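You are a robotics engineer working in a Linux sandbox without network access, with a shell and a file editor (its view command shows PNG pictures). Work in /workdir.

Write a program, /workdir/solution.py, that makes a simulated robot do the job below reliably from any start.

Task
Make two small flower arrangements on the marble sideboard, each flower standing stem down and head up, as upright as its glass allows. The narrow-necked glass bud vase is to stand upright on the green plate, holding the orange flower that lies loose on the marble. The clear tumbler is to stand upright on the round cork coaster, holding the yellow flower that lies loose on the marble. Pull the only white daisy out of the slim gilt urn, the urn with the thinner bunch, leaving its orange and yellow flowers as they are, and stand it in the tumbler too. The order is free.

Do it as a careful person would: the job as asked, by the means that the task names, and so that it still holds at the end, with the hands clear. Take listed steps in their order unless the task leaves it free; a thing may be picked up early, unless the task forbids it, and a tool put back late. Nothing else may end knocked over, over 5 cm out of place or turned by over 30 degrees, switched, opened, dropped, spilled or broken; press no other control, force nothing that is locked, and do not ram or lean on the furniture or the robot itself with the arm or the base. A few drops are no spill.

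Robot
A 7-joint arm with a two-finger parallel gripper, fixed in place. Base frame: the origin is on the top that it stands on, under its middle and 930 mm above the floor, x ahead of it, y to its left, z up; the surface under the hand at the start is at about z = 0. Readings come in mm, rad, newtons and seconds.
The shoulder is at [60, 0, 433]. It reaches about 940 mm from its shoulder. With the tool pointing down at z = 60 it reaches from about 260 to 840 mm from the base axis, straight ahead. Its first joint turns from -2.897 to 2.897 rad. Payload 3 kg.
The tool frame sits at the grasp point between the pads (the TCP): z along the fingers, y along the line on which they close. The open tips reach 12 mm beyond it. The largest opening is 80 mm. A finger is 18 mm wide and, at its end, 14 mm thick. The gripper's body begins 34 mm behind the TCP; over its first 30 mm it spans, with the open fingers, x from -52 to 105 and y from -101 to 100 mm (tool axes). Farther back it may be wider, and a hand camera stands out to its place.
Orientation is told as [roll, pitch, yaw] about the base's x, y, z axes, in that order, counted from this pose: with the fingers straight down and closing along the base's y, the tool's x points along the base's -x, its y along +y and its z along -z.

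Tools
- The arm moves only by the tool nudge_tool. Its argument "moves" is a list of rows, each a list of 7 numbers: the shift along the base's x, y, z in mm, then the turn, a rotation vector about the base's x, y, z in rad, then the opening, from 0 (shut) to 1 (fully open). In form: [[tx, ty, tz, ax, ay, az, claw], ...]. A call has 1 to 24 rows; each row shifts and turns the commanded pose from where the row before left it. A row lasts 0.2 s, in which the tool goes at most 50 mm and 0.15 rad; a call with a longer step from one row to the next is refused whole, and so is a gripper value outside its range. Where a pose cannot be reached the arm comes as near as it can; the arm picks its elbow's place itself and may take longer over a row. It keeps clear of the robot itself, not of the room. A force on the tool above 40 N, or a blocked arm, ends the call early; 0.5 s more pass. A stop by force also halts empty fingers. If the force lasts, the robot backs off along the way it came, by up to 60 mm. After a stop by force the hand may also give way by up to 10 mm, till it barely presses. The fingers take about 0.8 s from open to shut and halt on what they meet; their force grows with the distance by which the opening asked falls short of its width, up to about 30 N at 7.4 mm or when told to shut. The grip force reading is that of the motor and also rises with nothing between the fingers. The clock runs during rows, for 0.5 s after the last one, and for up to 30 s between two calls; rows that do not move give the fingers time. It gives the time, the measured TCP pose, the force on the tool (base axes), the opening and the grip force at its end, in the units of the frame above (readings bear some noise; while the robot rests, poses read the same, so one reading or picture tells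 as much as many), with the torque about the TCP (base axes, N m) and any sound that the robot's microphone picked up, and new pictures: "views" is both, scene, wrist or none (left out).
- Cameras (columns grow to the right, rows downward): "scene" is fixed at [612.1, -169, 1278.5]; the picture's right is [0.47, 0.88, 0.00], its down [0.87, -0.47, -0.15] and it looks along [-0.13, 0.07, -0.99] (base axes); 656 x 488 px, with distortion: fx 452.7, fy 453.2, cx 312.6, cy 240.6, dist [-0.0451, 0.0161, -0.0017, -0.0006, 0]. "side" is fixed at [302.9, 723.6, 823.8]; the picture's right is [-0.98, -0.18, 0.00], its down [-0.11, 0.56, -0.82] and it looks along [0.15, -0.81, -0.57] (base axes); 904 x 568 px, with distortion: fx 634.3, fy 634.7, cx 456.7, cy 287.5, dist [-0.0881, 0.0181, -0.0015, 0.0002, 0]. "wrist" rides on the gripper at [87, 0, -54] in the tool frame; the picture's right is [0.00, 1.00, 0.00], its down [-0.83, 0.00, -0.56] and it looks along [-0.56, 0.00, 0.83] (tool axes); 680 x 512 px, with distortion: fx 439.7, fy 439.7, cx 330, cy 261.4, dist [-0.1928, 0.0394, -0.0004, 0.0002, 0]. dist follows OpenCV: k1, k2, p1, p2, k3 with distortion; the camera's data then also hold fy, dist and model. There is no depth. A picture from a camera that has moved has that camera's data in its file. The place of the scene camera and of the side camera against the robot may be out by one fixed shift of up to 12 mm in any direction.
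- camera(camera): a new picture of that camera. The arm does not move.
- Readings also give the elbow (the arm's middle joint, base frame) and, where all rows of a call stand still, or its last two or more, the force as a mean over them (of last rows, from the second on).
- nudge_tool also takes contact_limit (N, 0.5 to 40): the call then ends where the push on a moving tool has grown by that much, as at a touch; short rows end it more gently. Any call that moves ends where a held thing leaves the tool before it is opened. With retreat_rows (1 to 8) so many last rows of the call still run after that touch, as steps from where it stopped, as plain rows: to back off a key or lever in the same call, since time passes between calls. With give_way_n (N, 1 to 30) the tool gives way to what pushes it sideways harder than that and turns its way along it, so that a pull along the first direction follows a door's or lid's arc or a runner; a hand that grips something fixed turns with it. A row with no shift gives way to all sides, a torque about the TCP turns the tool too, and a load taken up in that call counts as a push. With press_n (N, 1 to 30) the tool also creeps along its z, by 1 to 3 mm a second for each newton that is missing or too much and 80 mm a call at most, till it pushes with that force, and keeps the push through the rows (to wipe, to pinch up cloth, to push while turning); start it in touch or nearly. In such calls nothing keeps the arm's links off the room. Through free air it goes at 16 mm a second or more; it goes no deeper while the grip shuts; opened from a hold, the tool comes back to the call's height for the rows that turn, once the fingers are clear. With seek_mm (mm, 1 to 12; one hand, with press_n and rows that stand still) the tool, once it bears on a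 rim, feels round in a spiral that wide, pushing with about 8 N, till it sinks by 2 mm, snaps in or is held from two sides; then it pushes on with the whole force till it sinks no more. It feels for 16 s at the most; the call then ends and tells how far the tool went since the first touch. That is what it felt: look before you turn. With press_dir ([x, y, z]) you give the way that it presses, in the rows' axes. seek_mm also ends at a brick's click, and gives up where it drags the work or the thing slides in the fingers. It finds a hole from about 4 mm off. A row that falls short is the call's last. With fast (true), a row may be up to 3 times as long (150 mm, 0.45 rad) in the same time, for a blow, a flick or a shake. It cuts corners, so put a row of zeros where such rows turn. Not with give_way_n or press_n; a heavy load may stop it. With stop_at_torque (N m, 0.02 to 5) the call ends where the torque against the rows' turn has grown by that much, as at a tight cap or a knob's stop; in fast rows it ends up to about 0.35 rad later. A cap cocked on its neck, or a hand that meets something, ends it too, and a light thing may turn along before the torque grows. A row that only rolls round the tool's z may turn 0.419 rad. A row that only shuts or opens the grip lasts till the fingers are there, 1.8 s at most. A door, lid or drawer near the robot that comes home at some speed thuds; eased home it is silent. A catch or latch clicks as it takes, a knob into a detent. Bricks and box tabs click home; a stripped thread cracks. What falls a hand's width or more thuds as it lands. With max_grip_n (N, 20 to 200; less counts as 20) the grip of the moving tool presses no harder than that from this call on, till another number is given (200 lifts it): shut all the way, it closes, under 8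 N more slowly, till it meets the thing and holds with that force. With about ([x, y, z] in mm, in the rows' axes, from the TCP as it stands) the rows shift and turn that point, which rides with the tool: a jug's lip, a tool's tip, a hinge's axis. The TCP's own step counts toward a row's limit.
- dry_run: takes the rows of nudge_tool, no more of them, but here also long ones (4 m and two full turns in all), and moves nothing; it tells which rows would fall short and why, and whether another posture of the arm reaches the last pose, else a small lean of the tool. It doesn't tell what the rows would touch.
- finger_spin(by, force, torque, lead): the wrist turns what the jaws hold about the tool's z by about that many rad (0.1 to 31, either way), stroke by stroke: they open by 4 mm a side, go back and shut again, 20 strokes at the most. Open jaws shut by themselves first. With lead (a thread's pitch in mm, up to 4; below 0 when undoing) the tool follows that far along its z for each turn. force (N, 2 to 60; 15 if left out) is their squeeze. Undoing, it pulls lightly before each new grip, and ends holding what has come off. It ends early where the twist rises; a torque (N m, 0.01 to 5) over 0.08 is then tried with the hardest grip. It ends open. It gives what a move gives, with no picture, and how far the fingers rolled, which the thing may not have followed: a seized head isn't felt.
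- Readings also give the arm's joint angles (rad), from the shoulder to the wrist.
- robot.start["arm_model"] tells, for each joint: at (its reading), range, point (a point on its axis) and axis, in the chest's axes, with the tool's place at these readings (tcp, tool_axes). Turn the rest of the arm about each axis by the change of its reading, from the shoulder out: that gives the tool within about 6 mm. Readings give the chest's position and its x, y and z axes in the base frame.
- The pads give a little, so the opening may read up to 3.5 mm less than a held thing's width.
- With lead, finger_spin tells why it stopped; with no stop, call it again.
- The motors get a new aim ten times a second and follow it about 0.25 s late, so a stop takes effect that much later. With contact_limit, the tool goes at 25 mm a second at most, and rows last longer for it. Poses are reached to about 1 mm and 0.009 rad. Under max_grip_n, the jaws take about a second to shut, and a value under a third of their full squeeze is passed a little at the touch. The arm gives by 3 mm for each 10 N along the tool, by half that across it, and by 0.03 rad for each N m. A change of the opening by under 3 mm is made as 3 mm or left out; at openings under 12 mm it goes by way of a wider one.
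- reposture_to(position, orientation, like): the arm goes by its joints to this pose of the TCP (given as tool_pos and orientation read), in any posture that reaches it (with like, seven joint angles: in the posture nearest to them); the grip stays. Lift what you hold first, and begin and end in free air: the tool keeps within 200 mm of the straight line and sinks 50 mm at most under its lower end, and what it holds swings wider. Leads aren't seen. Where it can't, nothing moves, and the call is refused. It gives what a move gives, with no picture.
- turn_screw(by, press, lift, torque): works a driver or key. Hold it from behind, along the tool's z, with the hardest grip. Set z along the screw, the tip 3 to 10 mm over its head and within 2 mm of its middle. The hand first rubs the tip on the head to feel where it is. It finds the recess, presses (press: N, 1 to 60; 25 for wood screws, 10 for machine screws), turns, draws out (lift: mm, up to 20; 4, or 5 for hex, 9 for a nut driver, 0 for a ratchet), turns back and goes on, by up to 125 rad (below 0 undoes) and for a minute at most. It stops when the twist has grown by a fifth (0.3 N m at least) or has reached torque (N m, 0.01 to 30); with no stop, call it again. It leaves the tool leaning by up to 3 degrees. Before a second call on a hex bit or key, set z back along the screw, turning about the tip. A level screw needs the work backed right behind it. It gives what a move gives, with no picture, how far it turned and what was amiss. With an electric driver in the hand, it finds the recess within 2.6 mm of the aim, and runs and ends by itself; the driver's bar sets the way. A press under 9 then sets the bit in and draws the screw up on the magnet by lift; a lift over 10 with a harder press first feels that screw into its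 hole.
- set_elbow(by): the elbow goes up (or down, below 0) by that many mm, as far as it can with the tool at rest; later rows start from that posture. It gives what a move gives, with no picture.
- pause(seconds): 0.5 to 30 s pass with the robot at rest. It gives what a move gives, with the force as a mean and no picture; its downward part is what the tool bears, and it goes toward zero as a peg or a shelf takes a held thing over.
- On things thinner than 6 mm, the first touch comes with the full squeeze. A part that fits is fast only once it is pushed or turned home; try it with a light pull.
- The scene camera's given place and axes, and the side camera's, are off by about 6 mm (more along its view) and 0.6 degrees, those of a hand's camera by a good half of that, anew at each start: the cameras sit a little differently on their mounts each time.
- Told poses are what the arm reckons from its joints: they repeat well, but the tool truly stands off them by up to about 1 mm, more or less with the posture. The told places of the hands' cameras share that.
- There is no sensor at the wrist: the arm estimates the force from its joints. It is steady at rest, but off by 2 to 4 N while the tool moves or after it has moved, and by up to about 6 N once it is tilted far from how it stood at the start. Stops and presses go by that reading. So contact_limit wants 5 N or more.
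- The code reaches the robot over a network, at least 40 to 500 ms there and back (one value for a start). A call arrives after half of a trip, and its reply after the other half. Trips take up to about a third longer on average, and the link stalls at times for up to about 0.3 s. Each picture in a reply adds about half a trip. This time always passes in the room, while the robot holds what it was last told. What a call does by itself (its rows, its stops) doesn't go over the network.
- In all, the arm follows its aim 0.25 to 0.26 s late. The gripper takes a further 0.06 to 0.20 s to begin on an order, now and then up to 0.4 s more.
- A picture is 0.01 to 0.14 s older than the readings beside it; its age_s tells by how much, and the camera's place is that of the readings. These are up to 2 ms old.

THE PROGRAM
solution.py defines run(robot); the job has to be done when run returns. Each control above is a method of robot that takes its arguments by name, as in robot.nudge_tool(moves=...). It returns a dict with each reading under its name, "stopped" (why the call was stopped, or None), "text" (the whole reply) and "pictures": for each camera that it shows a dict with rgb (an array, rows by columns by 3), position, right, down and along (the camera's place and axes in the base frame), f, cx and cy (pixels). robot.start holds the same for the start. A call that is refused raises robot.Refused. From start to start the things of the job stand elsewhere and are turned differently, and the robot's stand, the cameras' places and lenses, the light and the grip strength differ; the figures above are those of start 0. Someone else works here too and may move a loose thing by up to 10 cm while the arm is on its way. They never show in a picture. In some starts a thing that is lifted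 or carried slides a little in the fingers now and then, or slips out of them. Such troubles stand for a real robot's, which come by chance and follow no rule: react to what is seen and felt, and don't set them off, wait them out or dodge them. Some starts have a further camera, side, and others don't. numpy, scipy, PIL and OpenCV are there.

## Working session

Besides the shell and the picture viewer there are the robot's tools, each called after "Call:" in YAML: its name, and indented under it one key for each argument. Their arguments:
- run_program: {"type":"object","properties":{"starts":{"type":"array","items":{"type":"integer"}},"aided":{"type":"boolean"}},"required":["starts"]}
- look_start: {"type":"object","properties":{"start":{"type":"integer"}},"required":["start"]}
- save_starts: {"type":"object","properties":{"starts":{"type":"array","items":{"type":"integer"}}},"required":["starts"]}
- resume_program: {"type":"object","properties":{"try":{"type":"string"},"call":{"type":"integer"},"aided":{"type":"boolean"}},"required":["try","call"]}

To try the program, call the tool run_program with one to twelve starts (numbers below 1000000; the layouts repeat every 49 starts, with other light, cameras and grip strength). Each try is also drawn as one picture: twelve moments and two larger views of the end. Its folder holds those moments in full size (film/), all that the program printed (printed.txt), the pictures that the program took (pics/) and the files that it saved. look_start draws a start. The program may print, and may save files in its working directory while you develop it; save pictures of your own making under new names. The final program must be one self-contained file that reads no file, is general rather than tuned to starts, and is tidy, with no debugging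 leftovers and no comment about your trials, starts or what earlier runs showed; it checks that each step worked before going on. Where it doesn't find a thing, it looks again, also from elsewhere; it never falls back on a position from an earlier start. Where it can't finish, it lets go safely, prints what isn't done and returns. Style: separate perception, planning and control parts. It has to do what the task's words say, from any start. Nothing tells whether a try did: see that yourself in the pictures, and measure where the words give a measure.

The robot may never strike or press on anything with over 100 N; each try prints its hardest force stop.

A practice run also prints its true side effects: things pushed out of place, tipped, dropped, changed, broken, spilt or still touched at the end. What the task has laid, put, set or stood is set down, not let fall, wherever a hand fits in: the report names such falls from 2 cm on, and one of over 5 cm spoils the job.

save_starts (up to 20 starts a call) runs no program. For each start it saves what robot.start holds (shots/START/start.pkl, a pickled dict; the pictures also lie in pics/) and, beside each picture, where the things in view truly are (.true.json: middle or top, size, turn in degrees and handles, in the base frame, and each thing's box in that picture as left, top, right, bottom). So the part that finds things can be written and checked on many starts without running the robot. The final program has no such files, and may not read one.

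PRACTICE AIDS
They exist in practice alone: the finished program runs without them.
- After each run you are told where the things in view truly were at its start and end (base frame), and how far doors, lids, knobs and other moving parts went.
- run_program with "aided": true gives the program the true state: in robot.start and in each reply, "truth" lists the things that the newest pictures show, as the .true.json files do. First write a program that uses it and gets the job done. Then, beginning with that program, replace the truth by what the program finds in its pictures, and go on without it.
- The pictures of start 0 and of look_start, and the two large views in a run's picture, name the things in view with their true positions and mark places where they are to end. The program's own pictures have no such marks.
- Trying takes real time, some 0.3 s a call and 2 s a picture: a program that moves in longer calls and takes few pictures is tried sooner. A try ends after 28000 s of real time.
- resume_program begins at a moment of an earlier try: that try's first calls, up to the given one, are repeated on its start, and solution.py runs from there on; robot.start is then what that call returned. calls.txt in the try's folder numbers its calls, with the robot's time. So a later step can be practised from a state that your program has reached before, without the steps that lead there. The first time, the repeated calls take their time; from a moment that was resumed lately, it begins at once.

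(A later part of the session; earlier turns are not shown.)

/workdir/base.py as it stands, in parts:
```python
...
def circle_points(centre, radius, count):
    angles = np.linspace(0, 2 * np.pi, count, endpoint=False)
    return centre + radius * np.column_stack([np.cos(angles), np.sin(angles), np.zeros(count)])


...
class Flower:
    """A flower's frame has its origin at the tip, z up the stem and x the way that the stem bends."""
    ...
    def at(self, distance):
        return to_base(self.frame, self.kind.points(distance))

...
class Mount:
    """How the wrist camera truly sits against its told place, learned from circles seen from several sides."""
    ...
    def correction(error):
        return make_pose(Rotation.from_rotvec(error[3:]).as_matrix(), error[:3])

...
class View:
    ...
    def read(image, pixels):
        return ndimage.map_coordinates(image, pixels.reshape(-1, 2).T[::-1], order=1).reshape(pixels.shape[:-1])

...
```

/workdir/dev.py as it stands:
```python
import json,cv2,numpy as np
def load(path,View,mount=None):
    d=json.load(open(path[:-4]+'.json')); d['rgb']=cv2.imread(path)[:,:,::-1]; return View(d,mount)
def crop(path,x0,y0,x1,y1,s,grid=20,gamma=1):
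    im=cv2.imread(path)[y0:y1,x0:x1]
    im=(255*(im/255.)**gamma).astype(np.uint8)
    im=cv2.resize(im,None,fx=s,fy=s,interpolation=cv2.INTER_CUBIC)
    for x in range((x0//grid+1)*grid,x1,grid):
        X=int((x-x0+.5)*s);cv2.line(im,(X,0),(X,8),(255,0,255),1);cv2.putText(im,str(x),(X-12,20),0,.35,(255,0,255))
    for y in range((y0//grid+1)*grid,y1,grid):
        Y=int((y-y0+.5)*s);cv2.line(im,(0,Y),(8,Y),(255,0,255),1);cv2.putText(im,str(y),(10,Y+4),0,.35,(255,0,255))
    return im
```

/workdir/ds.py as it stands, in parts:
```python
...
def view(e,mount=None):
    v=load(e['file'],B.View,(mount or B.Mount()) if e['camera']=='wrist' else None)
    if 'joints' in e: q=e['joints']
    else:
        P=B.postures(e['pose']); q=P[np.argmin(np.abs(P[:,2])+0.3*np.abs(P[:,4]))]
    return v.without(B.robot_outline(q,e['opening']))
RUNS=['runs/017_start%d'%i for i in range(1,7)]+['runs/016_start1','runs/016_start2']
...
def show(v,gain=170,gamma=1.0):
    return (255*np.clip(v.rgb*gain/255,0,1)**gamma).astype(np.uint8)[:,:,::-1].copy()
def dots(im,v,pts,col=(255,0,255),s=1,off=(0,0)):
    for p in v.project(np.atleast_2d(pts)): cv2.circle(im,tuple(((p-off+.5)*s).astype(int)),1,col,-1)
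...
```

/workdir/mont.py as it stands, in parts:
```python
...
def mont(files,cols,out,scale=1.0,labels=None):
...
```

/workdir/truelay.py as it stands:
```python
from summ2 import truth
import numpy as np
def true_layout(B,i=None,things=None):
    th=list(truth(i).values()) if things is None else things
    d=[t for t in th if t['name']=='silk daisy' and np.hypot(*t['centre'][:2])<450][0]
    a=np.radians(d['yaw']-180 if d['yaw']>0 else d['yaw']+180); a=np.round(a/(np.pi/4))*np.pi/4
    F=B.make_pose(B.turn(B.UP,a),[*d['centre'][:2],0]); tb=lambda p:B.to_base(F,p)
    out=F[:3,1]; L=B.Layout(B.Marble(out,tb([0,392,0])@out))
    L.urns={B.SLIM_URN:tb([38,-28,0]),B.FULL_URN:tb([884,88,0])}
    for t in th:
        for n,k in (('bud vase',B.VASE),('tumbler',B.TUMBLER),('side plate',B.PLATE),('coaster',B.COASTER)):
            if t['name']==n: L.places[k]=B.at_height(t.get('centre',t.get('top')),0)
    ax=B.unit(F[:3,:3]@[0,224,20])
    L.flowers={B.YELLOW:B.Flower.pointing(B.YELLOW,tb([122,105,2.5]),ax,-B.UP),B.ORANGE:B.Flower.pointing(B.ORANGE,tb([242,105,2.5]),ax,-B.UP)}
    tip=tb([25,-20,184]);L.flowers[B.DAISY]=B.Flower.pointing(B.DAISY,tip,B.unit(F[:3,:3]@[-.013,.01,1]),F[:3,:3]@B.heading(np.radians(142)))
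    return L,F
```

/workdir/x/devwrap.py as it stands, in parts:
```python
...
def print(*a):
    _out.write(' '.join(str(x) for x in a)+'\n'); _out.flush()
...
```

```bash
cd /workdir && cat src/40_control* src/50_job*
```

```text
# =============================================================================
# Control: the robot's calls
# =============================================================================

TOUCH_FORCE, BUMP_FORCE = 6.0, 9.0
EMPTY_OPENING = 0.5


class Setback(Exception):
    """A step did not go as planned."""


class Arm:
    """Moves the tool and keeps the newest readings."""

    def __init__(self, robot):
        self.robot = robot
        self.reading = robot.start
        self.asked_opening = FULL_OPENING

    @property
    def pose(self):
        axes = Rotation.from_euler('xyz', self.reading['orientation']).as_matrix() @ TOOL_DOWN
        return make_pose(axes, self.reading['tool_pos'])

    @property
    def joints(self):
        return np.array(self.reading['joint angles'], float)

    @property
    def opening(self):
        return float(self.reading['opening'])

    @property
    def grips(self):
        return self.asked_opening == 0 and self.opening > EMPTY_OPENING

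    def send(self, steps, views='none', **limits):
        """Runs steps (shift and turn) as rows, and tells why they stopped early, if they did."""
        rows = [[float(v) for v in step] + [self.asked_opening / FULL_OPENING] for step in steps]
        for first in range(0, len(rows), 24):
            self.reading = self.robot.nudge_tool(moves=rows[first:first + 24], views=views, **limits)
            if self.reading['stopped']:
                return self.reading['stopped']
        return None

    def glide(self, poses, step=25.0, contact=None):
        """Moves straight from pose to pose; with contact, a push of so many newtons ends the move."""
        steps, before = [], self.pose
        for goal in poses:
            for pose in poses_between(before, goal, step, min(step / 250, 0.14)):
                steps.append([*(pose[:3, 3] - before[:3, 3]), *rotvec(pose[:3, :3] @ before[:3, :3].T)])
                before = pose
        return self.send(steps, **({} if contact is None else {'contact_limit': contact}))

    def move(self, poses, step=25.0, contact=None):
        """Like glide, where nothing should end the move early."""
        stop = self.glide(poses, step, contact)
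        if stop:
            raise Setback(f'a move ended early ({stop})')

    def touch(self, pose):
        """Moves towards a pose till something is met, and tells how far short of it that was."""
        stop = self.glide([pose], 2.5, TOUCH_FORCE)
        return norm(pose[:3, 3] - self.pose[:3, 3]) if stop else None

    def set_opening(self, opening):
        if opening != self.asked_opening:
            self.asked_opening = opening
            self.send(np.zeros((3, 6)))

    def hop(self, joints):
        pose = tool_pose(joints)
        angles = Rotation.from_matrix(pose[:3, :3] @ TOOL_DOWN).as_euler('xyz')
        try:
            self.reading = self.robot.reposture_to(position=pose[:3, 3].tolist(), orientation=angles.tolist(),
                                                   like=joints.tolist())
        except self.robot.Refused:
            return self.glide([tool_pose(q) for q in np.linspace(self.joints, joints, 7)[1:]], 40.0)
        return self.reading['stopped']

    def travel(self, way):
        for joints in short_hops(way):
            stop = self.hop(joints)
            if stop:
                raise Setback(f'a move ended early ({stop})')

    def picture(self, camera):
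        self.send(np.zeros((1, 6)), views=camera)
        return self.reading['pictures'][camera]


# =============================================================================
# The job: going places and looking
# =============================================================================

# Tilts of the line of sight, each with its cost.
FROM_ABOVE = ((0.0, 0.0), (0.3, 0.2), (0.6, 1.0))
STEEPLY = ((0.3, 0.0), (0.55, 0.3), (0.8, 1.0))
ASLANT = ((0.8, 0.0), (0.6, 0.5), (1.0, 0.5))
SPARE_LOOKS = 2


def required(plan, what):
    if plan is None:
        raise Setback(f'no way was found to {what}')
    return plan


class Looker:
    """Takes the arm along free ways, and to where its camera sees what has to be measured."""

    def __init__(self, robot):
        self.arm, self.observer = Arm(robot), Observer()
        self.layout = self.observer.layout
        self.held = None        # the glass, or the kind of flower, that is in the hand
        self.load = NO_LOAD
        self.inspected = set()  # the glasses that were seen closely since the hand last took or left anything

    @property
    def hand(self):
        return Hand(max(self.arm.asked_opening, 5.0), self.load)

    @property
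    def knows_room(self):
        return len(self.layout.urns) == 2

    @property
    def room(self):
        return room_of(self.layout) if self.knows_room else blind_room()

    def begin(self, manoeuvre, what):
        """Takes the arm to the posture in which a manoeuvre begins."""
        goal = required(manoeuvre, what).joints
        over = self.layout.marble if self.held else None
        self.arm.travel(required(find_way(self.arm.joints, goal, self.room, self.hand, over), what))
        return manoeuvre

    def view(self, camera='wrist'):
        view = View(self.arm.picture(camera), self.observer.mount if camera == 'wrist' else None)
        return view.without(robot_outline(self.arm.joints, self.arm.opening))

    def look(self, target, distance, tilts, ignore=(), unlike=()):
        raised = SIGHT_PAST_BLOOM if self.held else SIGHT_PAST_FINGERS
        options = look_options(self.layout, target, distance, self.hand, tilts, ignore, unlike, raised)
        self.begin(cheapest(options, self.arm.joints), 'a place to look from')
        view = self.view()
        return view.without([ball_points(to_base(self.arm.pose, self.load[-1, :3]), HEAD_RADIUS)]) if self.held else view

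    def go_to_lookout(self, azimuth):
        self.begin(cheapest([Manoeuvre([Leg(lookout_pose(azimuth), self.room, self.hand)])], self.arm.joints), 'a lookout')

    def surveys(self):
        """Sets of pictures of the whole marble: from the lookouts, then from nearer and from other sides."""
        if not self.knows_room:
            pose = self.arm.pose
            self.arm.move([make_pose(pose[:3, :3], heading(bearing(pose[:3, 3])) * 330 + UP * 680)], 40.0)
        views = []
        for azimuths in ((-0.8, 0.0, 0.8), (1.2, 0.4, -0.4, -1.2)):
            if not views or not self.knows_room:
                for azimuth in azimuths:
                    self.go_to_lookout(azimuth)
                    views += [self.view()] if views else [self.view(), self.view('scene')]
                yield views
        for tilts in (STEEPLY, ASLANT) if self.knows_room else ():
            marble = self.layout.marble
            for ahead in (250.0, 500.0, 750.0):
                target, views = marble.along * ahead + marble.outward * (marble.front - 0.45 * MARBLE_DEPTH), []
                for _ in range(2):
                    views.append(self.look(target + UP * 60, 480.0, tilts, unlike=views))
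                yield views

    def search(self, _):
        """Looks for all that is missing."""
        for views in self.surveys():
            self.observer.survey(views)
            if not self.observer.missing:
                return
        raise Setback('not found: ' + ', '.join(thing.name for thing in self.observer.missing))

    def locate(self, thing, looks, rise=0.0, distance=250.0, tilts=STEEPLY):
        """Measures a round thing in so many close looks, with more from elsewhere if it doesn't show or has moved."""
        layout, views, good = self.layout, [], []
        while len(good) < looks:
            if len(views) >= looks + SPARE_LOOKS:
                self.observer.forget(thing, *layout.kinds_in(thing))
                raise Setback(f'the {thing.name} is not where it was')
            place, contents = layout.places[thing], layout.kinds_in(thing)
            views.append(self.look(place + UP * (thing.height + rise), distance, tilts, [thing, SWAY, *contents], views))
            if self.observer.spot(thing, views[-1], SHIFTED):
                shift = at_height(layout.places[thing] - place, 0)
                good = (good if norm(shift) < CLOSE_BY else []) + views[-1:]
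                layout.flowers.update({kind: layout.flowers[kind].moved(shifted(np.eye(4), shift)) for kind in contents})
        return good

    def study(self, kind, holder, views, looks):
        """Measures a flower in at least so many pictures, with more from elsewhere if it doesn't show."""
        views = list(views)
        while len(views) < looks or not self.observer.measure_flower(kind, views, holder):
            if len(views) >= looks + SPARE_LOOKS:
                self.observer.forget(kind, *[SLIM_URN] * (holder is SLIM_URN))
                raise Setback(f'the {kind.name} is not where it was')
            flower = self.layout.flowers[kind]
            if holder is SLIM_URN:
                views.append(self.look(flower.head, 230.0, ASLANT if views else STEEPLY, [kind, holder], views))
            elif holder:
                views.append(self.look(flower.at(150), 330.0, ASLANT, [kind, holder, SWAY], views))
            else:
                views.append(self.look(flower.at(125), 330.0, FROM_ABOVE, [kind], views))
        return views

    def inspect(self, glass):
        """Measures a glass, its support and the flowers in it from two sides."""
        layout = self.layout
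        kinds = [kind for kind in (DAISY, YELLOW, ORANGE) if kind in layout.kinds_in(glass)]
        views = self.locate(glass, 2, 150.0 - glass.height, 380.0, ASLANT) if kinds else self.locate(glass, 2)
        support = SUPPORT[glass]
        if layout.is_done(glass) and not any([self.observer.spot(support, view) for view in views]):
            self.locate(support, 1)
        try:
            for kind in kinds:
                self.study(kind, glass, views, 2)
        finally:
            if glass is TUMBLER:
                self.observer.forget(SWAY)
        self.inspected.add(glass)


# =============================================================================
# The job: taking and leaving things
# =============================================================================

LEAST_HEAD_MATCH = 0.07
TOUCH_RANGE = 7.0       # how much higher or lower than planned a thing may come to rest


class Handler(Looker):
    """Picks up and sets down glasses and flowers, and checks each stage."""

    def __init__(self, robot):
        super().__init__(robot)
        self.way_out = []       # poses that lead the hand out of where it is
        self.foot = self.origin = self.riders = None    # of a held glass: its foot in the tool frame, its last place, its flowers
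        self.tracker = self.flower = None               # of a held flower: its pose in the tool frame

    def take(self, thing, load):
        self.arm.set_opening(0.0)
        self.inspected.clear()
        if not self.arm.grips:
            raise Setback(f'the fingers missed the {thing.name}')
        self.held, self.load = thing, load
        self.observer.forget(*self.layout.kinds_in(thing), thing)

    def let_go(self, opening):
        self.arm.set_opening(opening)
        self.held, self.load = None, NO_LOAD

    def back_out(self):
        """After a setback: opens the hand if nothing is in it, and leaves the way it came."""
        if self.arm.asked_opening == 0 and not (self.held and self.arm.grips):
            self.let_go(APPROACH_OPENING.get(self.held, STEM_OPENING))
        self.arm.glide(self.way_out, 8.0, BUMP_FORCE)
        self.way_out = []

    def pick_glass(self, glass):
        arm, layout, support = self.arm, self.layout, SUPPORT[glass]
        arm.set_opening(APPROACH_OPENING[glass])
        self.locate(support, 1, tilts=FROM_ABOVE, distance=330.0)
        if layout.kinds_in(glass):
            self.inspect(glass)
        else:
            self.locate(glass, 2 if glass is VASE else 1)
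        if layout.is_done(glass):
            return
        planned = layout.places[glass]
        plan = plan_glass_pick(layout, glass, layout.places[support] + UP * support.floor, arm.joints)
        poses = self.begin(plan, f'take the {glass.name}').poses
        self.way_out = poses[:1]
        for pose in poses[1:3]:
            if not self.observer.spot(glass, self.view(), SHIFTED) or level_gap(layout.places[glass], planned) > 12:
                raise Setback(f'the {glass.name} has moved')
            self.way_out.insert(0, arm.pose)
            arm.move([shifted(pose, layout.places[glass] - planned)], 6.0, BUMP_FORCE)
        self.origin, self.foot = layout.places[glass], to_local(arm.pose, layout.places[glass])
        self.riders = [layout.flowers[kind].in_frame(arm.pose) for kind in layout.kinds_in(glass)]
        self.take(glass, glass_load(layout, glass, arm.pose))
        self.way_out = []
        arm.move([shifted(arm.pose, UP * 20)], 8.0)

    def carry_glass(self, glass, goal):
        arm = self.arm
        carries = glass_carries(self.layout, glass, self.load, arm.pose, to_base(arm.pose, self.foot), goal)
        arm.move(required(cheapest(carries, arm.joints, stay=True), f'carry the {glass.name}').poses[1:-3], 20.0)
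        if not arm.grips:
            raise Setback(f'the {glass.name} has slipped')

    def lower_glass(self, glass):
        """Sets the held glass down where it is, and leaves it."""
        arm, layout = self.arm, self.layout
        foot = to_base(arm.pose, self.foot)
        place = at_height(foot, layout.surface(foot))
        if arm.touch(shifted(arm.pose, place - foot - UP * 2 * TOUCH_RANGE)) is None:
            raise Setback(f'the {glass.name} met nothing to stand on')
        self.let_go(APPROACH_OPENING[glass])
        layout.places[glass] = place
        layout.flowers.update({rider.kind: rider.moved(arm.pose) for rider in self.riders})
        far, near = glass_approach(glass, arm.pose)
        self.way_out = [far]
        arm.move([near, far], 10.0)
        self.way_out = []
        self.observer.spot(glass, self.view())

    def place_glass(self, glass):
        support = SUPPORT[glass]
        self.carry_glass(glass, self.layout.places[support] + UP * support.floor)
        view = self.view()
        if not self.observer.lies_still(support, view):
            if not self.observer.spot(support, view, SHIFTED):
                self.observer.forget(support)
            if not self.layout.knows(support) or level_gap(self.layout.places[support], to_base(self.arm.pose, self.foot)) > 6:
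                raise Setback(f'the {support.name} has moved')
        self.lower_glass(glass)

    def put_glass_back(self, glass):
        self.carry_glass(glass, self.origin)
        self.lower_glass(glass)

    def pick_flower(self, kind):
        arm, layout = self.arm, self.layout
        arm.set_opening(STEM_OPENING)
        holder = layout.holder_of(layout.flowers[kind])
        views = self.study(kind, holder, [], 1 if holder is None and kind is not DAISY else 2)
        if layout.is_done(kind):
            return
        planned = layout.flowers[kind]
        picks = urn_picks(layout, planned) if holder is SLIM_URN else stem_picks(layout, planned)
        poses = self.begin(cheapest(picks, arm.joints), f'take the {kind.name}').poses
        views.append(self.view())
        if not self.observer.shows_flower(planned, views[-1]) or not self.observer.measure_flower(kind, views, holder):
            raise Setback(f'the {kind.name} has moved')
        flower = layout.flowers[kind]
        poses = realigned(poses, planned, flower)
        self.way_out = poses[:1]
        arm.move(poses[:2], 5.0, BUMP_FORCE)
        self.take(kind, flower_load(flower.in_frame(arm.pose)))
        view = self.view()
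        self.flower = pinched(flower.in_frame(arm.pose))
        self.tracker = HeadTracker(view, arm.pose, self.flower)
        self.way_out = poses[2:]
        arm.move(poses[2:3], 6.0)
        self.way_out = poses[3:]
        arm.move(poses[3:], 15.0)
        self.way_out = []

    def follow_flower(self):
        """Measures anew how the held flower sits between the fingers."""
        flower, match = self.tracker.follow(self.view())
        if match < LEAST_HEAD_MATCH or not self.arm.grips:
            raise Setback(f'the {self.held.name} has slipped')
        self.flower, self.load = flower, flower_load(flower)

    def steer(self, stance, stage, rise=0.0):
        """Takes the held flower to a stage of its insertion, and again if it slid on the way."""
        for _ in range(4):
            goal = shifted(insertion(self.layout, self.flower, stance).poses[stage], UP * rise)
            distance, angle = pose_gap(self.arm.pose, goal)
            if distance < 2.0 and angle < 0.015:
                return
            self.arm.move([goal], 5.0, BUMP_FORCE)
            self.follow_flower()

    def insert_flower(self, kind):
        arm, layout, glass = self.arm, self.layout, GLASS_FOR[kind]
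        self.follow_flower()
        self.locate(glass, 1, distance=330.0 if layout.kinds_in(glass) else 250.0)
        self.follow_flower()
        stance = self.begin(plan_insertion(layout, self.flower, arm.joints), f'the {glass.name}').note
        self.follow_flower()
        self.steer(stance, 0)
        self.way_out = [arm.pose]
        self.steer(stance, 1)
        self.way_out.insert(0, arm.pose)
        self.steer(stance, 2, 5.0)
        short = arm.touch(shifted(arm.pose, -UP * (5.0 + TOUCH_RANGE)))
        if short is None:
            raise Setback(f'the {kind.name} did not meet the floor of the {glass.name}')
        self.follow_flower()
        layout.flowers[kind] = self.flower.moved(arm.pose)
        self.let_go(STEM_OPENING)
        self.withdraw(glass)

    def withdraw(self, glass):
        """Takes the open hand away from a flower that it has stood in a glass."""
        arm, layout = self.arm, self.layout
        self.way_out = [shifted(arm.pose, -unit(at_height(arm.pose[:3, 2], 0)) * 55)]
        arm.move(self.way_out, 8.0)
        self.way_out = [shifted(arm.pose, UP * 130)]
        retreat = cheapest(retreats(layout, arm.pose), arm.joints, stay=True)
        if glass is TUMBLER:
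            layout.places[SWAY] = layout.places[glass]
        arm.set_opening(HEAD_OPENING)
        arm.move(retreat.poses[1:] if retreat else self.way_out, 15.0)
        self.way_out = []

    def lay_flower_down(self, kind):
        arm = self.arm
        poses = self.begin(cheapest(lay_downs(self.layout, self.flower), arm.joints), f'lay the {kind.name} down').poses
        self.way_out = poses[2:]
        arm.touch(shifted(poses[1], -UP * 3))
        self.layout.flowers[kind] = self.flower.moved(arm.pose)
        self.let_go(STEM_OPENING)
        self.back_out()

    def lower_flower(self, kind):
        """The last resort: lets go of a flower once it has met whatever is below it."""
        above = self.arm.pose
        self.arm.touch(make_pose(above[:3, :3], at_height(above[:3, 3], RESTING_HEAD)))
        self.let_go(STEM_OPENING)
        self.arm.glide([above], 10.0, BUMP_FORCE)


# =============================================================================
# The job: choosing the next step
# =============================================================================

MOST_STEPS = 60


class Job(Handler):
    """Does whatever the layout still lacks, step by step, till all is seen to be in place."""

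    def __init__(self, robot):
        super().__init__(robot)
        self.tries, self.tries_with_grip = Counter(), Counter()

    def wanted_steps(self):
        """The steps that would help now, the most pressing first: a method, its thing, and how often it may be tried."""
        layout, held, missing = self.layout, self.held, self.observer.missing
        if held in SUPPORT:
            steps = [(self.place_glass, held, 3)] * layout.knows(SUPPORT[held])
            return steps + [(self.put_glass_back, held, 1), (self.lower_glass, held, 2)]
        if held:
            steps = [(self.insert_flower, held, 3)] * layout.knows(GLASS_FOR[held])
            return steps + [(self.lay_flower_down, held, 2), (self.lower_flower, held, 1)]
        steps = [(self.inspect, TUMBLER, 2)] * (layout.knows(SWAY) and layout.knows(TUMBLER))
        steps += [(self.search, frozenset(missing), 2)] * bool(missing)
        if not self.knows_room:
            return steps
        for glass, support in SUPPORT.items():
            if layout.knows(glass) and layout.knows(support) and not layout.is_done(glass):
                steps.append((self.pick_glass, glass, 5))
        for kind, glass in GLASS_FOR.items():
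            if layout.knows(kind) and layout.knows(glass) and not layout.is_done(kind):
                steps.append((self.pick_flower, kind, 5) if glass in self.inspected else (self.inspect, glass, 2))
        return steps + [(self.inspect, glass, 2) for glass in SUPPORT if layout.knows(glass) and glass not in self.inspected]

    def next_step(self):
        tries = self.tries + self.tries_with_grip
        return next(((method, thing) for method, thing, most in self.wanted_steps() if tries[method, thing] < most), None)

    def attempt(self, method, thing):
        """Runs a step. Looks that succeed aren't counted, and each new grip has its own tries."""
        tries = self.tries_with_grip if self.held else self.tries
        tries[method, thing] += 1
        try:
            method(thing)
            if method in (self.inspect, self.search):
                del tries[method, thing]
        except Setback as setback:
            print(f'Setback: {setback}.')
            self.back_out()
        if not self.held:
            self.tries_with_grip.clear()

    def run(self):
        for count in range(2 * MOST_STEPS):
            step = self.next_step()
            if step is None or (count >= MOST_STEPS and not self.held):
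                break
            self.attempt(*step)
        self.let_go(FULL_OPENING)
        self.attempt(self.go_to_lookout, 0.0)
        undone = [f'the {thing.name} does not stand upright {"on" if thing in SUPPORT else "in"} the {goal.name}'
                  for thing, goal in {**SUPPORT, **GLASS_FOR}.items() if not self.layout.is_done(thing)]
        print('Not done: ' + '; '.join(undone) + '.' if undone else 'Both arrangements are made.')


def run(robot):
    Job(robot).run()
```

```bash
cd /workdir && cat lg.py ds.py mont.py sub.py && cut -c1-170 runs/020_start1/dev.txt | head -90
```

```text
import pickle,glob,json,numpy as np,cv2,os
def read(run):
    """log entries of a run with their picture files"""
    log=pickle.load(open(f'{run}/log.pkl','rb'))
    files=[f for f in sorted(glob.glob(f'{run}/pics/*.png'),key=lambda f:int(os.path.basename(f).split('_')[0])) if not os.path.basename(f).startswith('000')]
    assert len(files)>=len(log),(run,len(files),len(log))
    for e,f in zip(log,files):
        e['file']=f; assert e['camera'] in f
    return log
def pick(run,*labels):
    L=read(run); return [e for l in labels for e in L if e['label']==l]
if __name__=='__main__':
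    import sys
    from mont import mont
    out,cols,scale=sys.argv[1],int(sys.argv[2]),float(sys.argv[3]); runs=[a for a in sys.argv[4:] if a.startswith('runs/')]; labels=[a for a in sys.argv[4:] if not a.startswith('runs/')]
    es=[e for r in runs for e in pick(r,*labels)]
    mont([e['file'] for e in es],cols,out,scale,[e['file'].split('/')[1][4:]+' '+e['label'] for e in es])
import base as B, numpy as np, cv2, glob, pickle, time, lg
from dev import load
from truelay import true_layout
np.set_printoptions(precision=1,suppress=True,linewidth=220)
def shot_view(i,cam='scene'):
    s=pickle.load(open(f'shots/{i}/start.pkl','rb')); v=B.View(s['pictures'][cam]); return v.without(B.robot_outline(np.array(s['joint angles']),80))
def view(e,mount=None):
    v=load(e['file'],B.View,(mount or B.Mount()) if e['camera']=='wrist' else None)
    if 'joints' in e: q=e['joints']
    else:
        P=B.postures(e['pose']); q=P[np.argmin(np.abs(P[:,2])+0.3*np.abs(P[:,4]))]
    return v.without(B.robot_outline(q,e['opening']))
RUNS=['runs/017_start%d'%i for i in range(1,7)]+['runs/016_start1','runs/016_start2']
def num(r): return int(r.split('start')[1])
SURV=[r for r in sorted(glob.glob('runs/018_start*'),key=num)]+RUNS[:6]
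def survey_views(r,mount=None):
    log=lg.read(r); seen={}
    for e in log:
        if e['label'][:5] in('looko','scene') and e['label'] not in seen: seen[e['label']]=e
    return [view(e,mount) for e in seen.values()]
def true_mount(r):
    m=B.Mount(); m.error=pickle.load(open('mounts.pkl','rb'))[r]; m.pose=m.correction(m.error); return m
def show(v,gain=170,gamma=1.0):
    return (255*np.clip(v.rgb*gain/255,0,1)**gamma).astype(np.uint8)[:,:,::-1].copy()
def dots(im,v,pts,col=(255,0,255),s=1,off=(0,0)):
    for p in v.project(np.atleast_2d(pts)): cv2.circle(im,tuple(((p-off+.5)*s).astype(int)),1,col,-1)
def zoom(v,centre,half,size=460,gamma=1.0):
    c=v.project(centre); h=int(half/v.mm_per_pixel(centre)); im=show(v,gamma=gamma); off=c.astype(int)-h
    im=cv2.copyMakeBorder(im,900,900,900,900,0)[off[1]+900:off[1]+900+2*h,off[0]+900:off[0]+900+2*h]; s=size/(2*h)
    return cv2.resize(im,(size,size),interpolation=cv2.INTER_CUBIC),dict(s=s,off=off)
import sys,cv2,numpy as np
def mont(files,cols,out,scale=1.0,labels=None):
    ims=[cv2.imread(f) if isinstance(f,str) else f for f in files]
    ims=[cv2.resize(i,None,fx=scale,fy=scale,interpolation=cv2.INTER_AREA if scale<1 else cv2.INTER_CUBIC) for i in ims]
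    h=max(i.shape[0] for i in ims);w=max(i.shape[1] for i in ims)
    rows=(len(ims)+cols-1)//cols
    M=np.zeros((rows*h,cols*w,3),np.uint8)
    for k,i in enumerate(ims):
        r,c=divmod(k,cols);M[r*h:r*h+i.shape[0],c*w:c*w+i.shape[1]]=i
        if labels: cv2.putText(M,str(labels[k]),(c*w+5,r*h+18),0,0.6,(255,0,255),2)
    cv2.imwrite(out,M)
if __name__=='__main__':
    mont(sys.argv[4:],int(sys.argv[2]),sys.argv[1],float(sys.argv[3]),[f.split('/')[-1][:-4] if 'shots' not in f else f.split('/')[1] for f in sys.argv[4:]])
def sub(path,pairs):
    s=open(path).read()
    for a,b in pairs:
        assert a in s,(path,a)
        s=s.replace(a,b)
    open(path,'w').write(s)
def cut(path,start,end,new):
    s=open(path).read(); a=s.index(start); b=len(s) if end is None else s.index(end,a)
    open(path,'w').write(s[:a]+new+s[b:])
search  t 0 cpu 0 mount [0. 0. 0. 0. 0. 0.]
   [0 surveys<search] t 11 open 80.0
   [1 surveys<search] t 12 open 80.0
   [2 surveys<search] t 14 open 80.0
   [3 surveys<search] t 23 open 80.0
      spot green plate False [713.8 -13.4   0. ] err [1.8 3.6]
      spot green plate True [714.5 -19.6   0. ] err [ 2.5 -2.6]
      spot cork coaster True [ 694.2 -236.     0. ] err [ 3.2 -2. ]
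      spot cork coaster False [ 694.2 -236.     0. ] err [ 3.2 -2. ]
      spot bud vase False [ 488.5 -189.7    0. ] err [ 1.5 -1.7]
      spot bud vase False [ 488.5 -189.7    0. ] err [ 1.5 -1.7]
      spot tumbler False [ 905.4 -104.2    0. ] err [ 3.4 -2.2]
      spot tumbler False [ 905.4 -104.2    0. ] err [ 3.4 -2.2]
      match white daisy slim urn 4 -0.05 0.61 tilt 0.9 tip [-7.9 10.2  0. ] true tilt 1 off [ 25.  -16.4 -20.5]
      match yellow flower tumbler 4 0.24 0.00 tilt 36.6 tip [29.8  8.6  0. ] 
      match orange flower bud vase 4 0.11 0.00 tilt 13.2 tip [ 20.5 -12.5   0. ] 
      match orange flower None 4 0.72 0.60 tilt 84.8 tip [ 360.1 -130.7    2.5] true tilt 85 off [ 1.6 -0.7 -0.2]
      match yellow flower None 4 0.64 0.68 tilt 84.8 tip [ 481.8 -130.8    2.5] true tilt 85 off [ 1.8 -0.7 -0.2]
pick_glass bud vase t 23 cpu 7 mount [ 0.5  1.7  0.7 -0.3  0.1 -0.2]
   [4 look<locate] t 35 open 63.9
      spot green plate True [713.4 -19.4   0. ] err [ 1.4 -2.4]
   [5 look<locate] t 38 open 63.9
      spot bud vase True [ 488.2 -187.2    0. ] err [1.2 0.8]
   [6 look<locate] t 43 open 63.9
      spot bud vase True [ 487.6 -187.8    0. ] err [0.6 0.2]
   [7 pick_glass] t 47 open 63.9
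      spot bud vase True [ 487.7 -187.5    0. ] err [0.7 0.5]
   [8 pick_glass] t 50 open 63.9
      spot bud vase True [ 487.7 -187.4    0. ] err [0.7 0.6]
place_glass bud vase t 55 cpu 7 mount [-2.8 -0.   3.3 -0.2  0.2 -0.2]
   [9 place_glass] t 60 open 23.9
      true in hand [-37.5  -0.2  54.3] tilt 1
      lies_still True
      touch 23.6 stopped in row 13: the force on the tool changed by as much as was asked; the commanded pose now lies on the row's line, as far along as the tool got
   [10 lower_glass<place_glass] t 67 open 63.5
      spot bud vase True [712.6 -16.2   6. ] err [0.6 0.8]
pick_glass tumbler t 67 cpu 8 mount [-2.8 -0.   3.3 -0.2  0.2 -0.2]
   [11 look<locate] t 72 open 35.6
      spot cork coaster True [ 692.  -234.1    0. ] err [ 1.  -0.1]
   [12 look<locate] t 74 open 35.6
      spot tumbler True [ 902.2 -101.9    0. ] err [0.2 0.1]
   [13 pick_glass] t 84 open 35.6
      spot tumbler True [ 902.4 -102.     0. ] err [ 0.4 -0. ]
   [14 pick_glass] t 87 open 35.6
      spot tumbler True [ 902.3 -102.1    0. ] err [ 0.3 -0.1]
place_glass tumbler t 92 cpu 9 mount [-2.9 -0.1  4.1 -0.3  0.2 -0.3]
   [15 place_glass] t 96 open 5.0
      true in hand [-14.   35.   36.3] tilt 0
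      lies_still True
      touch 14.5 stopped in row 16: the force on the tool changed by as much as was asked; the commanded pose now lies on the row's line, as far along as the tool got
   [16 lower_glass<place_glass] t 105 open 36.0
      spot tumbler True [ 694.3 -233.2    6. ] err [ 0.3 -0.2]
inspect tumbler t 105 cpu 9 mount [-2.9 -0.1  4.1 -0.3  0.2 -0.3]
   [17 look<locate] t 110 open 36.0
      spot tumbler True [ 694.2 -233.2    6. ] err [ 0.2 -0.2]
   [18 look<locate] t 116 open 36.0
      spot tumbler True [ 694.3 -233.2    6. ] err [ 0.3 -0.2]
      spot cork coaster True [ 691.7 -234.1    0. ] err [ 0.7 -0.1]
      spot cork coaster True [ 691.8 -234.2    0. ] err [ 0.8 -0.2]
pick_flower yellow flower t 116 cpu 9 mount [-2.8 -0.   4.4 -0.3  0.2 -0.3]
   [19 look<study] t 123 open 32.2
      match yellow flower None 1 0.95 0.69 tilt 84.8 tip [ 360.4 -129.9    2.5] true tilt 85 off [ 0.7  0.1 -0.2]
      begin a place to look from cost 2.6 posture off 0.01
   [20 look<study] t 128 open 32.2
      match yellow flower None 2 0.92 0.79 tilt 84.8 tip [ 360.6 -130.1    2.5] true tilt 85 off [ 0.7 -0.1 -0.2]
   [21 pick_flower] t 134 open 32.2
      shows_flower True
      match yellow flower None 3 0.89 0.83 tilt 84.8 tip [ 360.6 -130.1    2.5] true tilt 85 off [ 0.6 -0.1 -0.2]
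   [22 pick_flower] t 141 open 1.6
insert_flower yellow flower t 144 cpu 11 mount [-2.8 -0.   4.4 -0.3  0.2 -0.3]
   [23 follow_flower<insert_flower] t 145 open 1.2
      track [ 0.  -0.1 -0.   0.  -0.8] 0.63 tilt 84.4 true tilt 84 off [-0.   0.3  0.2]
   [24 look<locate] t 153 open 1.6
      spot tumbler False [ 694.3 -233.2    6. ] err [ 0.3 -0.2]
   [25 look<locate] t 164 open 1.6
      spot tumbler False [ 694.3 -233.2    6. ] err [ 0.3 -0.2]
   [26 look<locate] t 171 open 1.2
      spot tumbler False [ 694.3 -233.2    6. ] err [ 0.3 -0.2]
Setback: the tumbler is not where it was.
lay_flower_down yellow flower t 171 cpu 12 mount [-2.8 -0.   4.4 -0.3  0.2 -0.3]
      touch 46.3 stopped in row 13: the force on the tool changed by as much as was asked; the commanded pose now lies on the row's line, as far along as the tool got
search  t 183 cpu 13 mount [-2.8 -0.   4.4 -0.3  0.2 -0.3]
   [27 surveys<search] t 190 open 32.5
   [28 surveys<search] t 191 open 32.5
   [29 surveys<search] t 193 open 32.5
   [30 surveys<search] t 201 open 32.5
      spot tumbler True [ 694.7 -233.6    6. ] err [0.7 0.4]
      spot tumbler False [ 694.7 -233.6    6. ] err [0.7 0.4]
inspect tumbler t 201 cpu 14 mount [-2.9 -0.1  4.5 -0.3  0.2 -0.3]
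   [31 look<locate] t 207 open 32.5
```

```bash
cd /workdir && cat > t.py <<'E'
from ds import *
from mont import mont
L=lg.read('runs/020_start1')
ims=[];lab=[]
for k in (24,25,26,64,45,48):
    e=L[k]; m=B.Mount(); m.error=e['mount']; m.pose=m.correction(m.error)
    v=view(e,m); im=show(v); im[v.open<.5]//=2
    for n,t in (('tumbler',B.TUMBLER),('bud vase',B.VASE)):
        if n in e['places']: dots(im,v,B.circle_points(e['places'][n]+B.UP*t.height,t.radius*1.15,24))
    if 'white daisy' in e['flowers']:
        f=B.Flower(B.DAISY,e['flowers']['white daisy']); dots(im,v,f.at(np.linspace(100,266,20)))
    ims.append(im); lab.append(e['label']); print(k,e['flower'] is not None, v.discs)
mont(ims,3,'v/a.png',0.8,lab)
E
python3 t.py
```

```text
24 True [[346.  297.2 139. ]]
25 True []
26 True []
64 True [[125.5 191.8  37. ]
 [656.8 449.9  13.5]]
45 True [[345.4 181.   46. ]
 [465.6 368.8  28. ]
 [557.7 482.   19.5]]
48 True [[340.7 184.5  46.5]
 [470.6 367.4  30.5]
 [566.8 472.8  31.5]]
```

View /workdir/v/a.png

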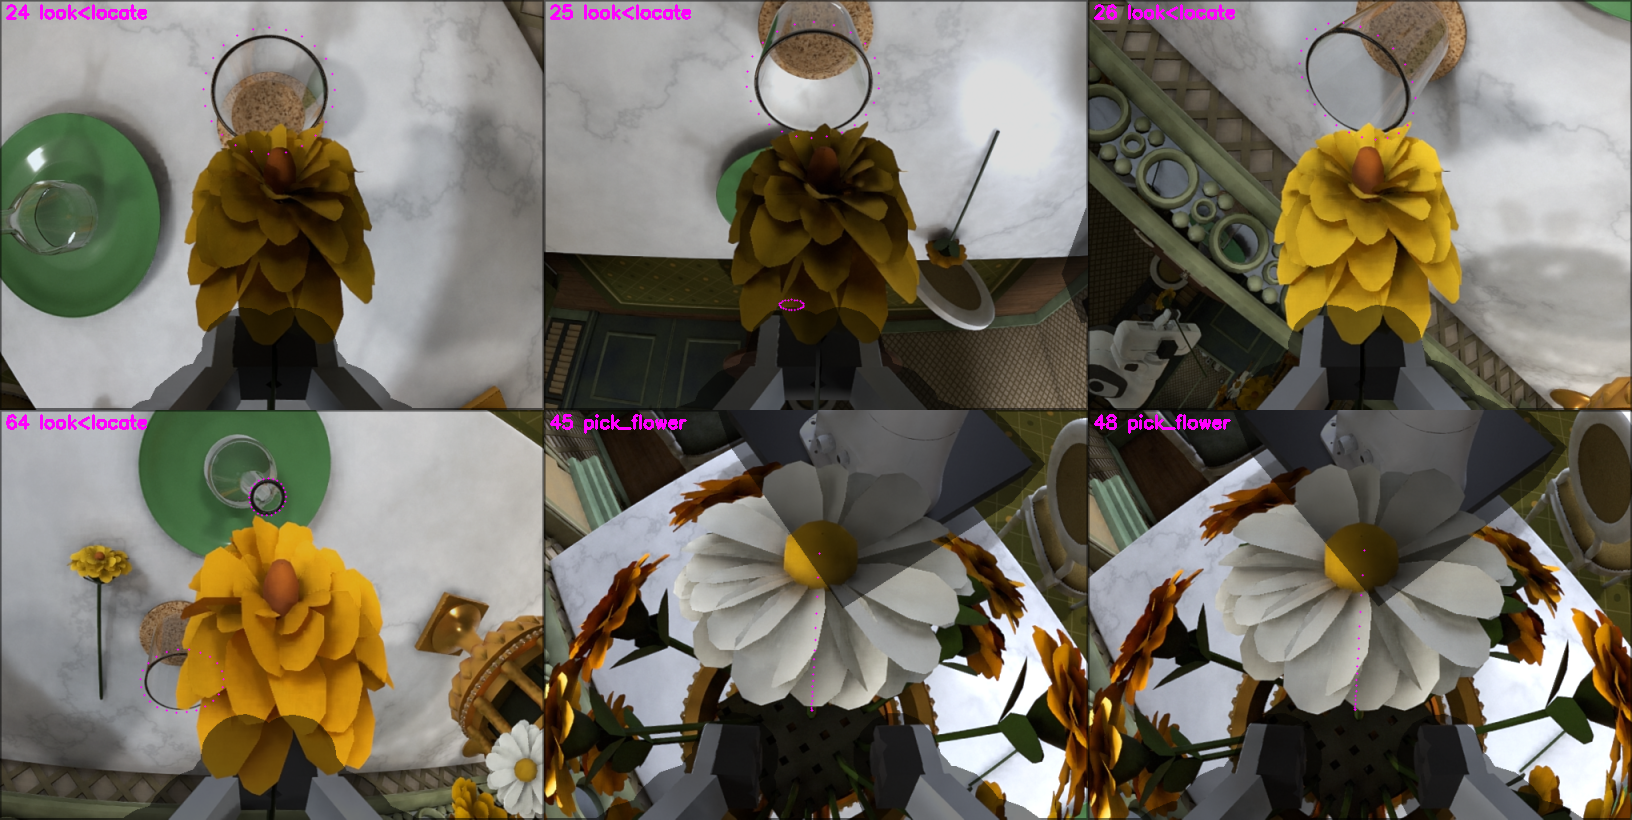

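```bash
cd /workdir && cat > t.py <<'E'
from ds import *
from mont import mont
ims=[];lab=[]
for r in RUNS[:3]:
    L=lg.read(r); 
    if r==RUNS[0]: print([e['label'] for e in L])
    es=[e for e in L if 'daisy' in e['label'] and e['opening']<6]
    for e in es[2:4]: ims.append(e['file']); lab.append(e['label'])
L=lg.read('runs/020_start1')
for k in (100,101,102): ims.append(L[k]['file']); lab.append(L[k]['label'])
mont(ims,3,'v/a.png',0.6,lab)
E
python3 t.py; python3 - <<'E'
import json,glob,collections,numpy as np
names=collections.Counter()
for f in glob.glob('/workdir/shots/*/pics/*.true.json'):
    d=json.load(open(f)); th=d['things'] if isinstance(d,dict) else d
    for t in th: names[t['name']]+=1
print(names)
E
tail -12 runs/020_start1/dev.txt | cut -c1-250; grep -i -n sconce runs/020_start1/*.txt | head
```

```text
['lookout0', 'scene0', 'lookout1', 'lookout2', 'bud vase approach0', 'bud vase approach1', 'bud vase shut', 'bud vase lifted', 'bud vase over', 'bud vase down', 'bud vase left', 'tumbler approach0', 'tumbler approach1', 'tumbler shut', 'tumbler lifted', 'tumbler over', 'tumbler down', 'tumbler left', 'tumbler look0', 'tumbler look1', 'yellow flower look', 'yellow flower approach', 'yellow flower at', 'yellow flower shut', 'yellow flower lifted', 'yellow flower above', 'yellow flower low', 'yellow flower down', 'yellow flower left', 'yellow flower check0', 'yellow flower check1', 'tumbler look0', 'tumbler look1', 'white daisy look0', 'white daisy look1', 'white daisy approach', 'white daisy at', 'white daisy shut', 'white daisy lifted', 'white daisy above', 'white daisy low', 'white daisy down', 'white daisy left', 'white daisy check0', 'white daisy check1', 'bud vase look0', 'bud vase look1', 'orange flower look', 'orange flower approach', 'orange flower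 at', 'orange flower shut', 'orange flower lifted', 'orange flower above', 'orange flower low', 'orange flower down', 'orange flower left', 'orange flower check0', 'orange flower check1', 'lookout0', 'scene0', 'lookout1', 'lookout2']
Counter({'silk marigold': 1050, 'spare silk marigold': 360, 'tumbler': 354, 'bud vase': 345, 'side plate': 180, 'coaster': 180, 'silk daisy': 180})
   [102 look<surveys] t 704 open 32.2
Setback: a move ended early (the arm was blocked; the commanded pose is now the measured one).
search  t 706 cpu 38 mount [-3.  -0.1  4.4 -0.3  0.2 -0.4]
Setback: a move ended early (the arm was blocked (forearm on something outside); the commanded pose is now the measured one).
inspect tumbler t 709 cpu 38 mount [-3.  -0.1  4.4 -0.3  0.2 -0.4]
Setback: a move ended early (the force on the tool passed its limit at 40 N (the readings are from after the stop); the commanded pose is now the measured one).
inspect tumbler t 710 cpu 38 mount [-3.  -0.1  4.4 -0.3  0.2 -0.4]
Setback: a move ended early (the arm was blocked (forearm on something outside); the commanded pose is now the measured one).
go_to_lookout  t 713 cpu 38 mount [-3.  -0.1  4.4 -0.3  0.2 -0.4]
Setback: a move ended early (the arm was blocked (forearm on something outside); the commanded pose is now the measured one).
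Not done: the bud vase does not stand upright on the green plate; the yellow flower does not stand upright in the tumbler; the white daisy does not stand upright in the tumbler; the orange flower does not stand upright in the bud vase.
END t 713.6
```

View /workdir/v/a.png

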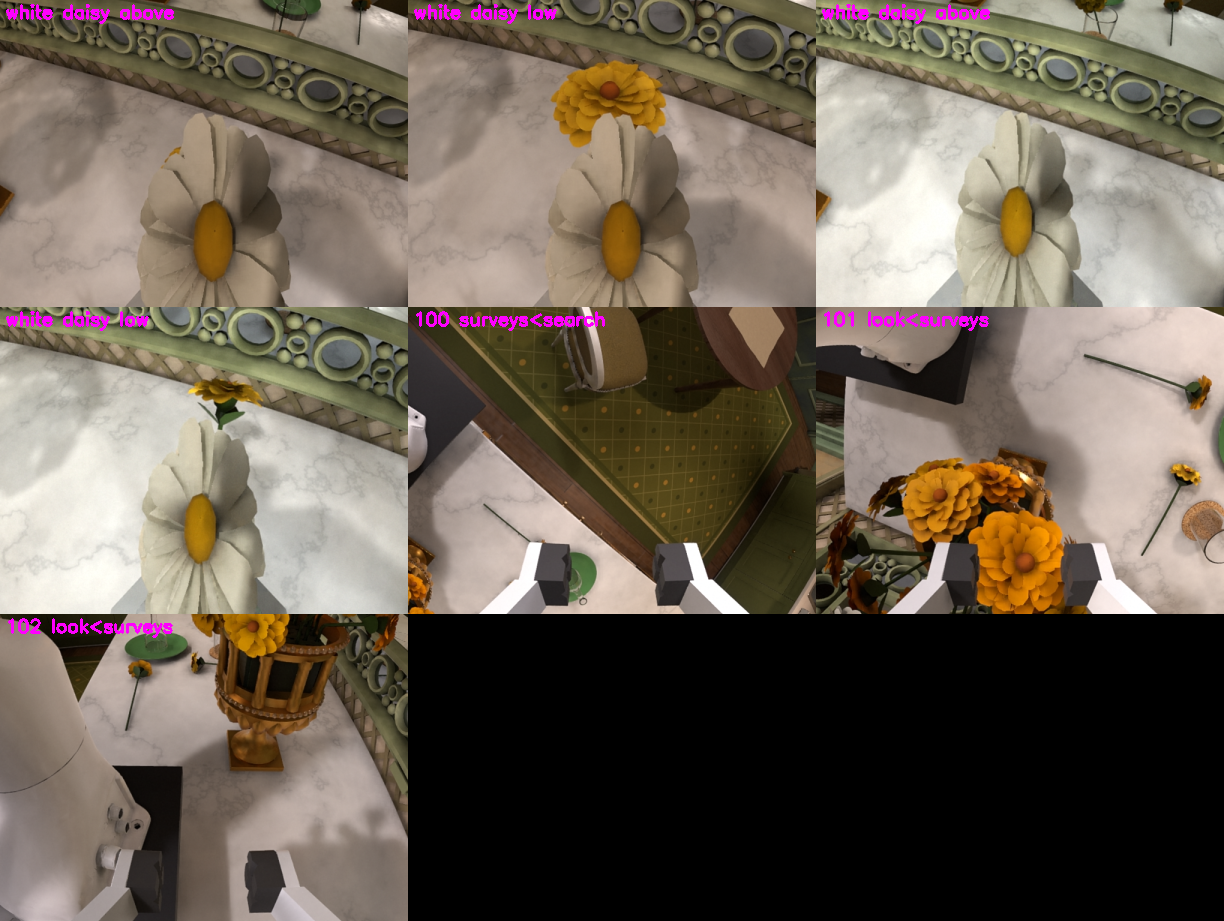

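```bash
cd /workdir && ls runs/020_start1 runs/020_start1/film; ls shots/*/pics/*side.png | wc -l; python3 - <<'E'
import glob
from mont import mont
import pickle,json
f=sorted(glob.glob('runs/020_start1/film/*'))
s=[x for x in sorted(glob.glob('shots/*/pics/*side.png'))][:3]
mont(f[-3:]+s,3,'v/a.png',0.62,[x[-25:] for x in f[-3:]+s])
E
```

```text
runs/020_start1:
calls.txt
dev.txt
film
film.png
log.pkl
pics
printed.txt
solution.py

runs/020_start1/film:
00_0s.png
01_29s.png
02_64s.png
03_100s.png
04_143s.png
05_191s.png
06_239s.png
07_337s.png
08_468s.png
09_562s.png
10_642s.png
11_714s.png
60
```

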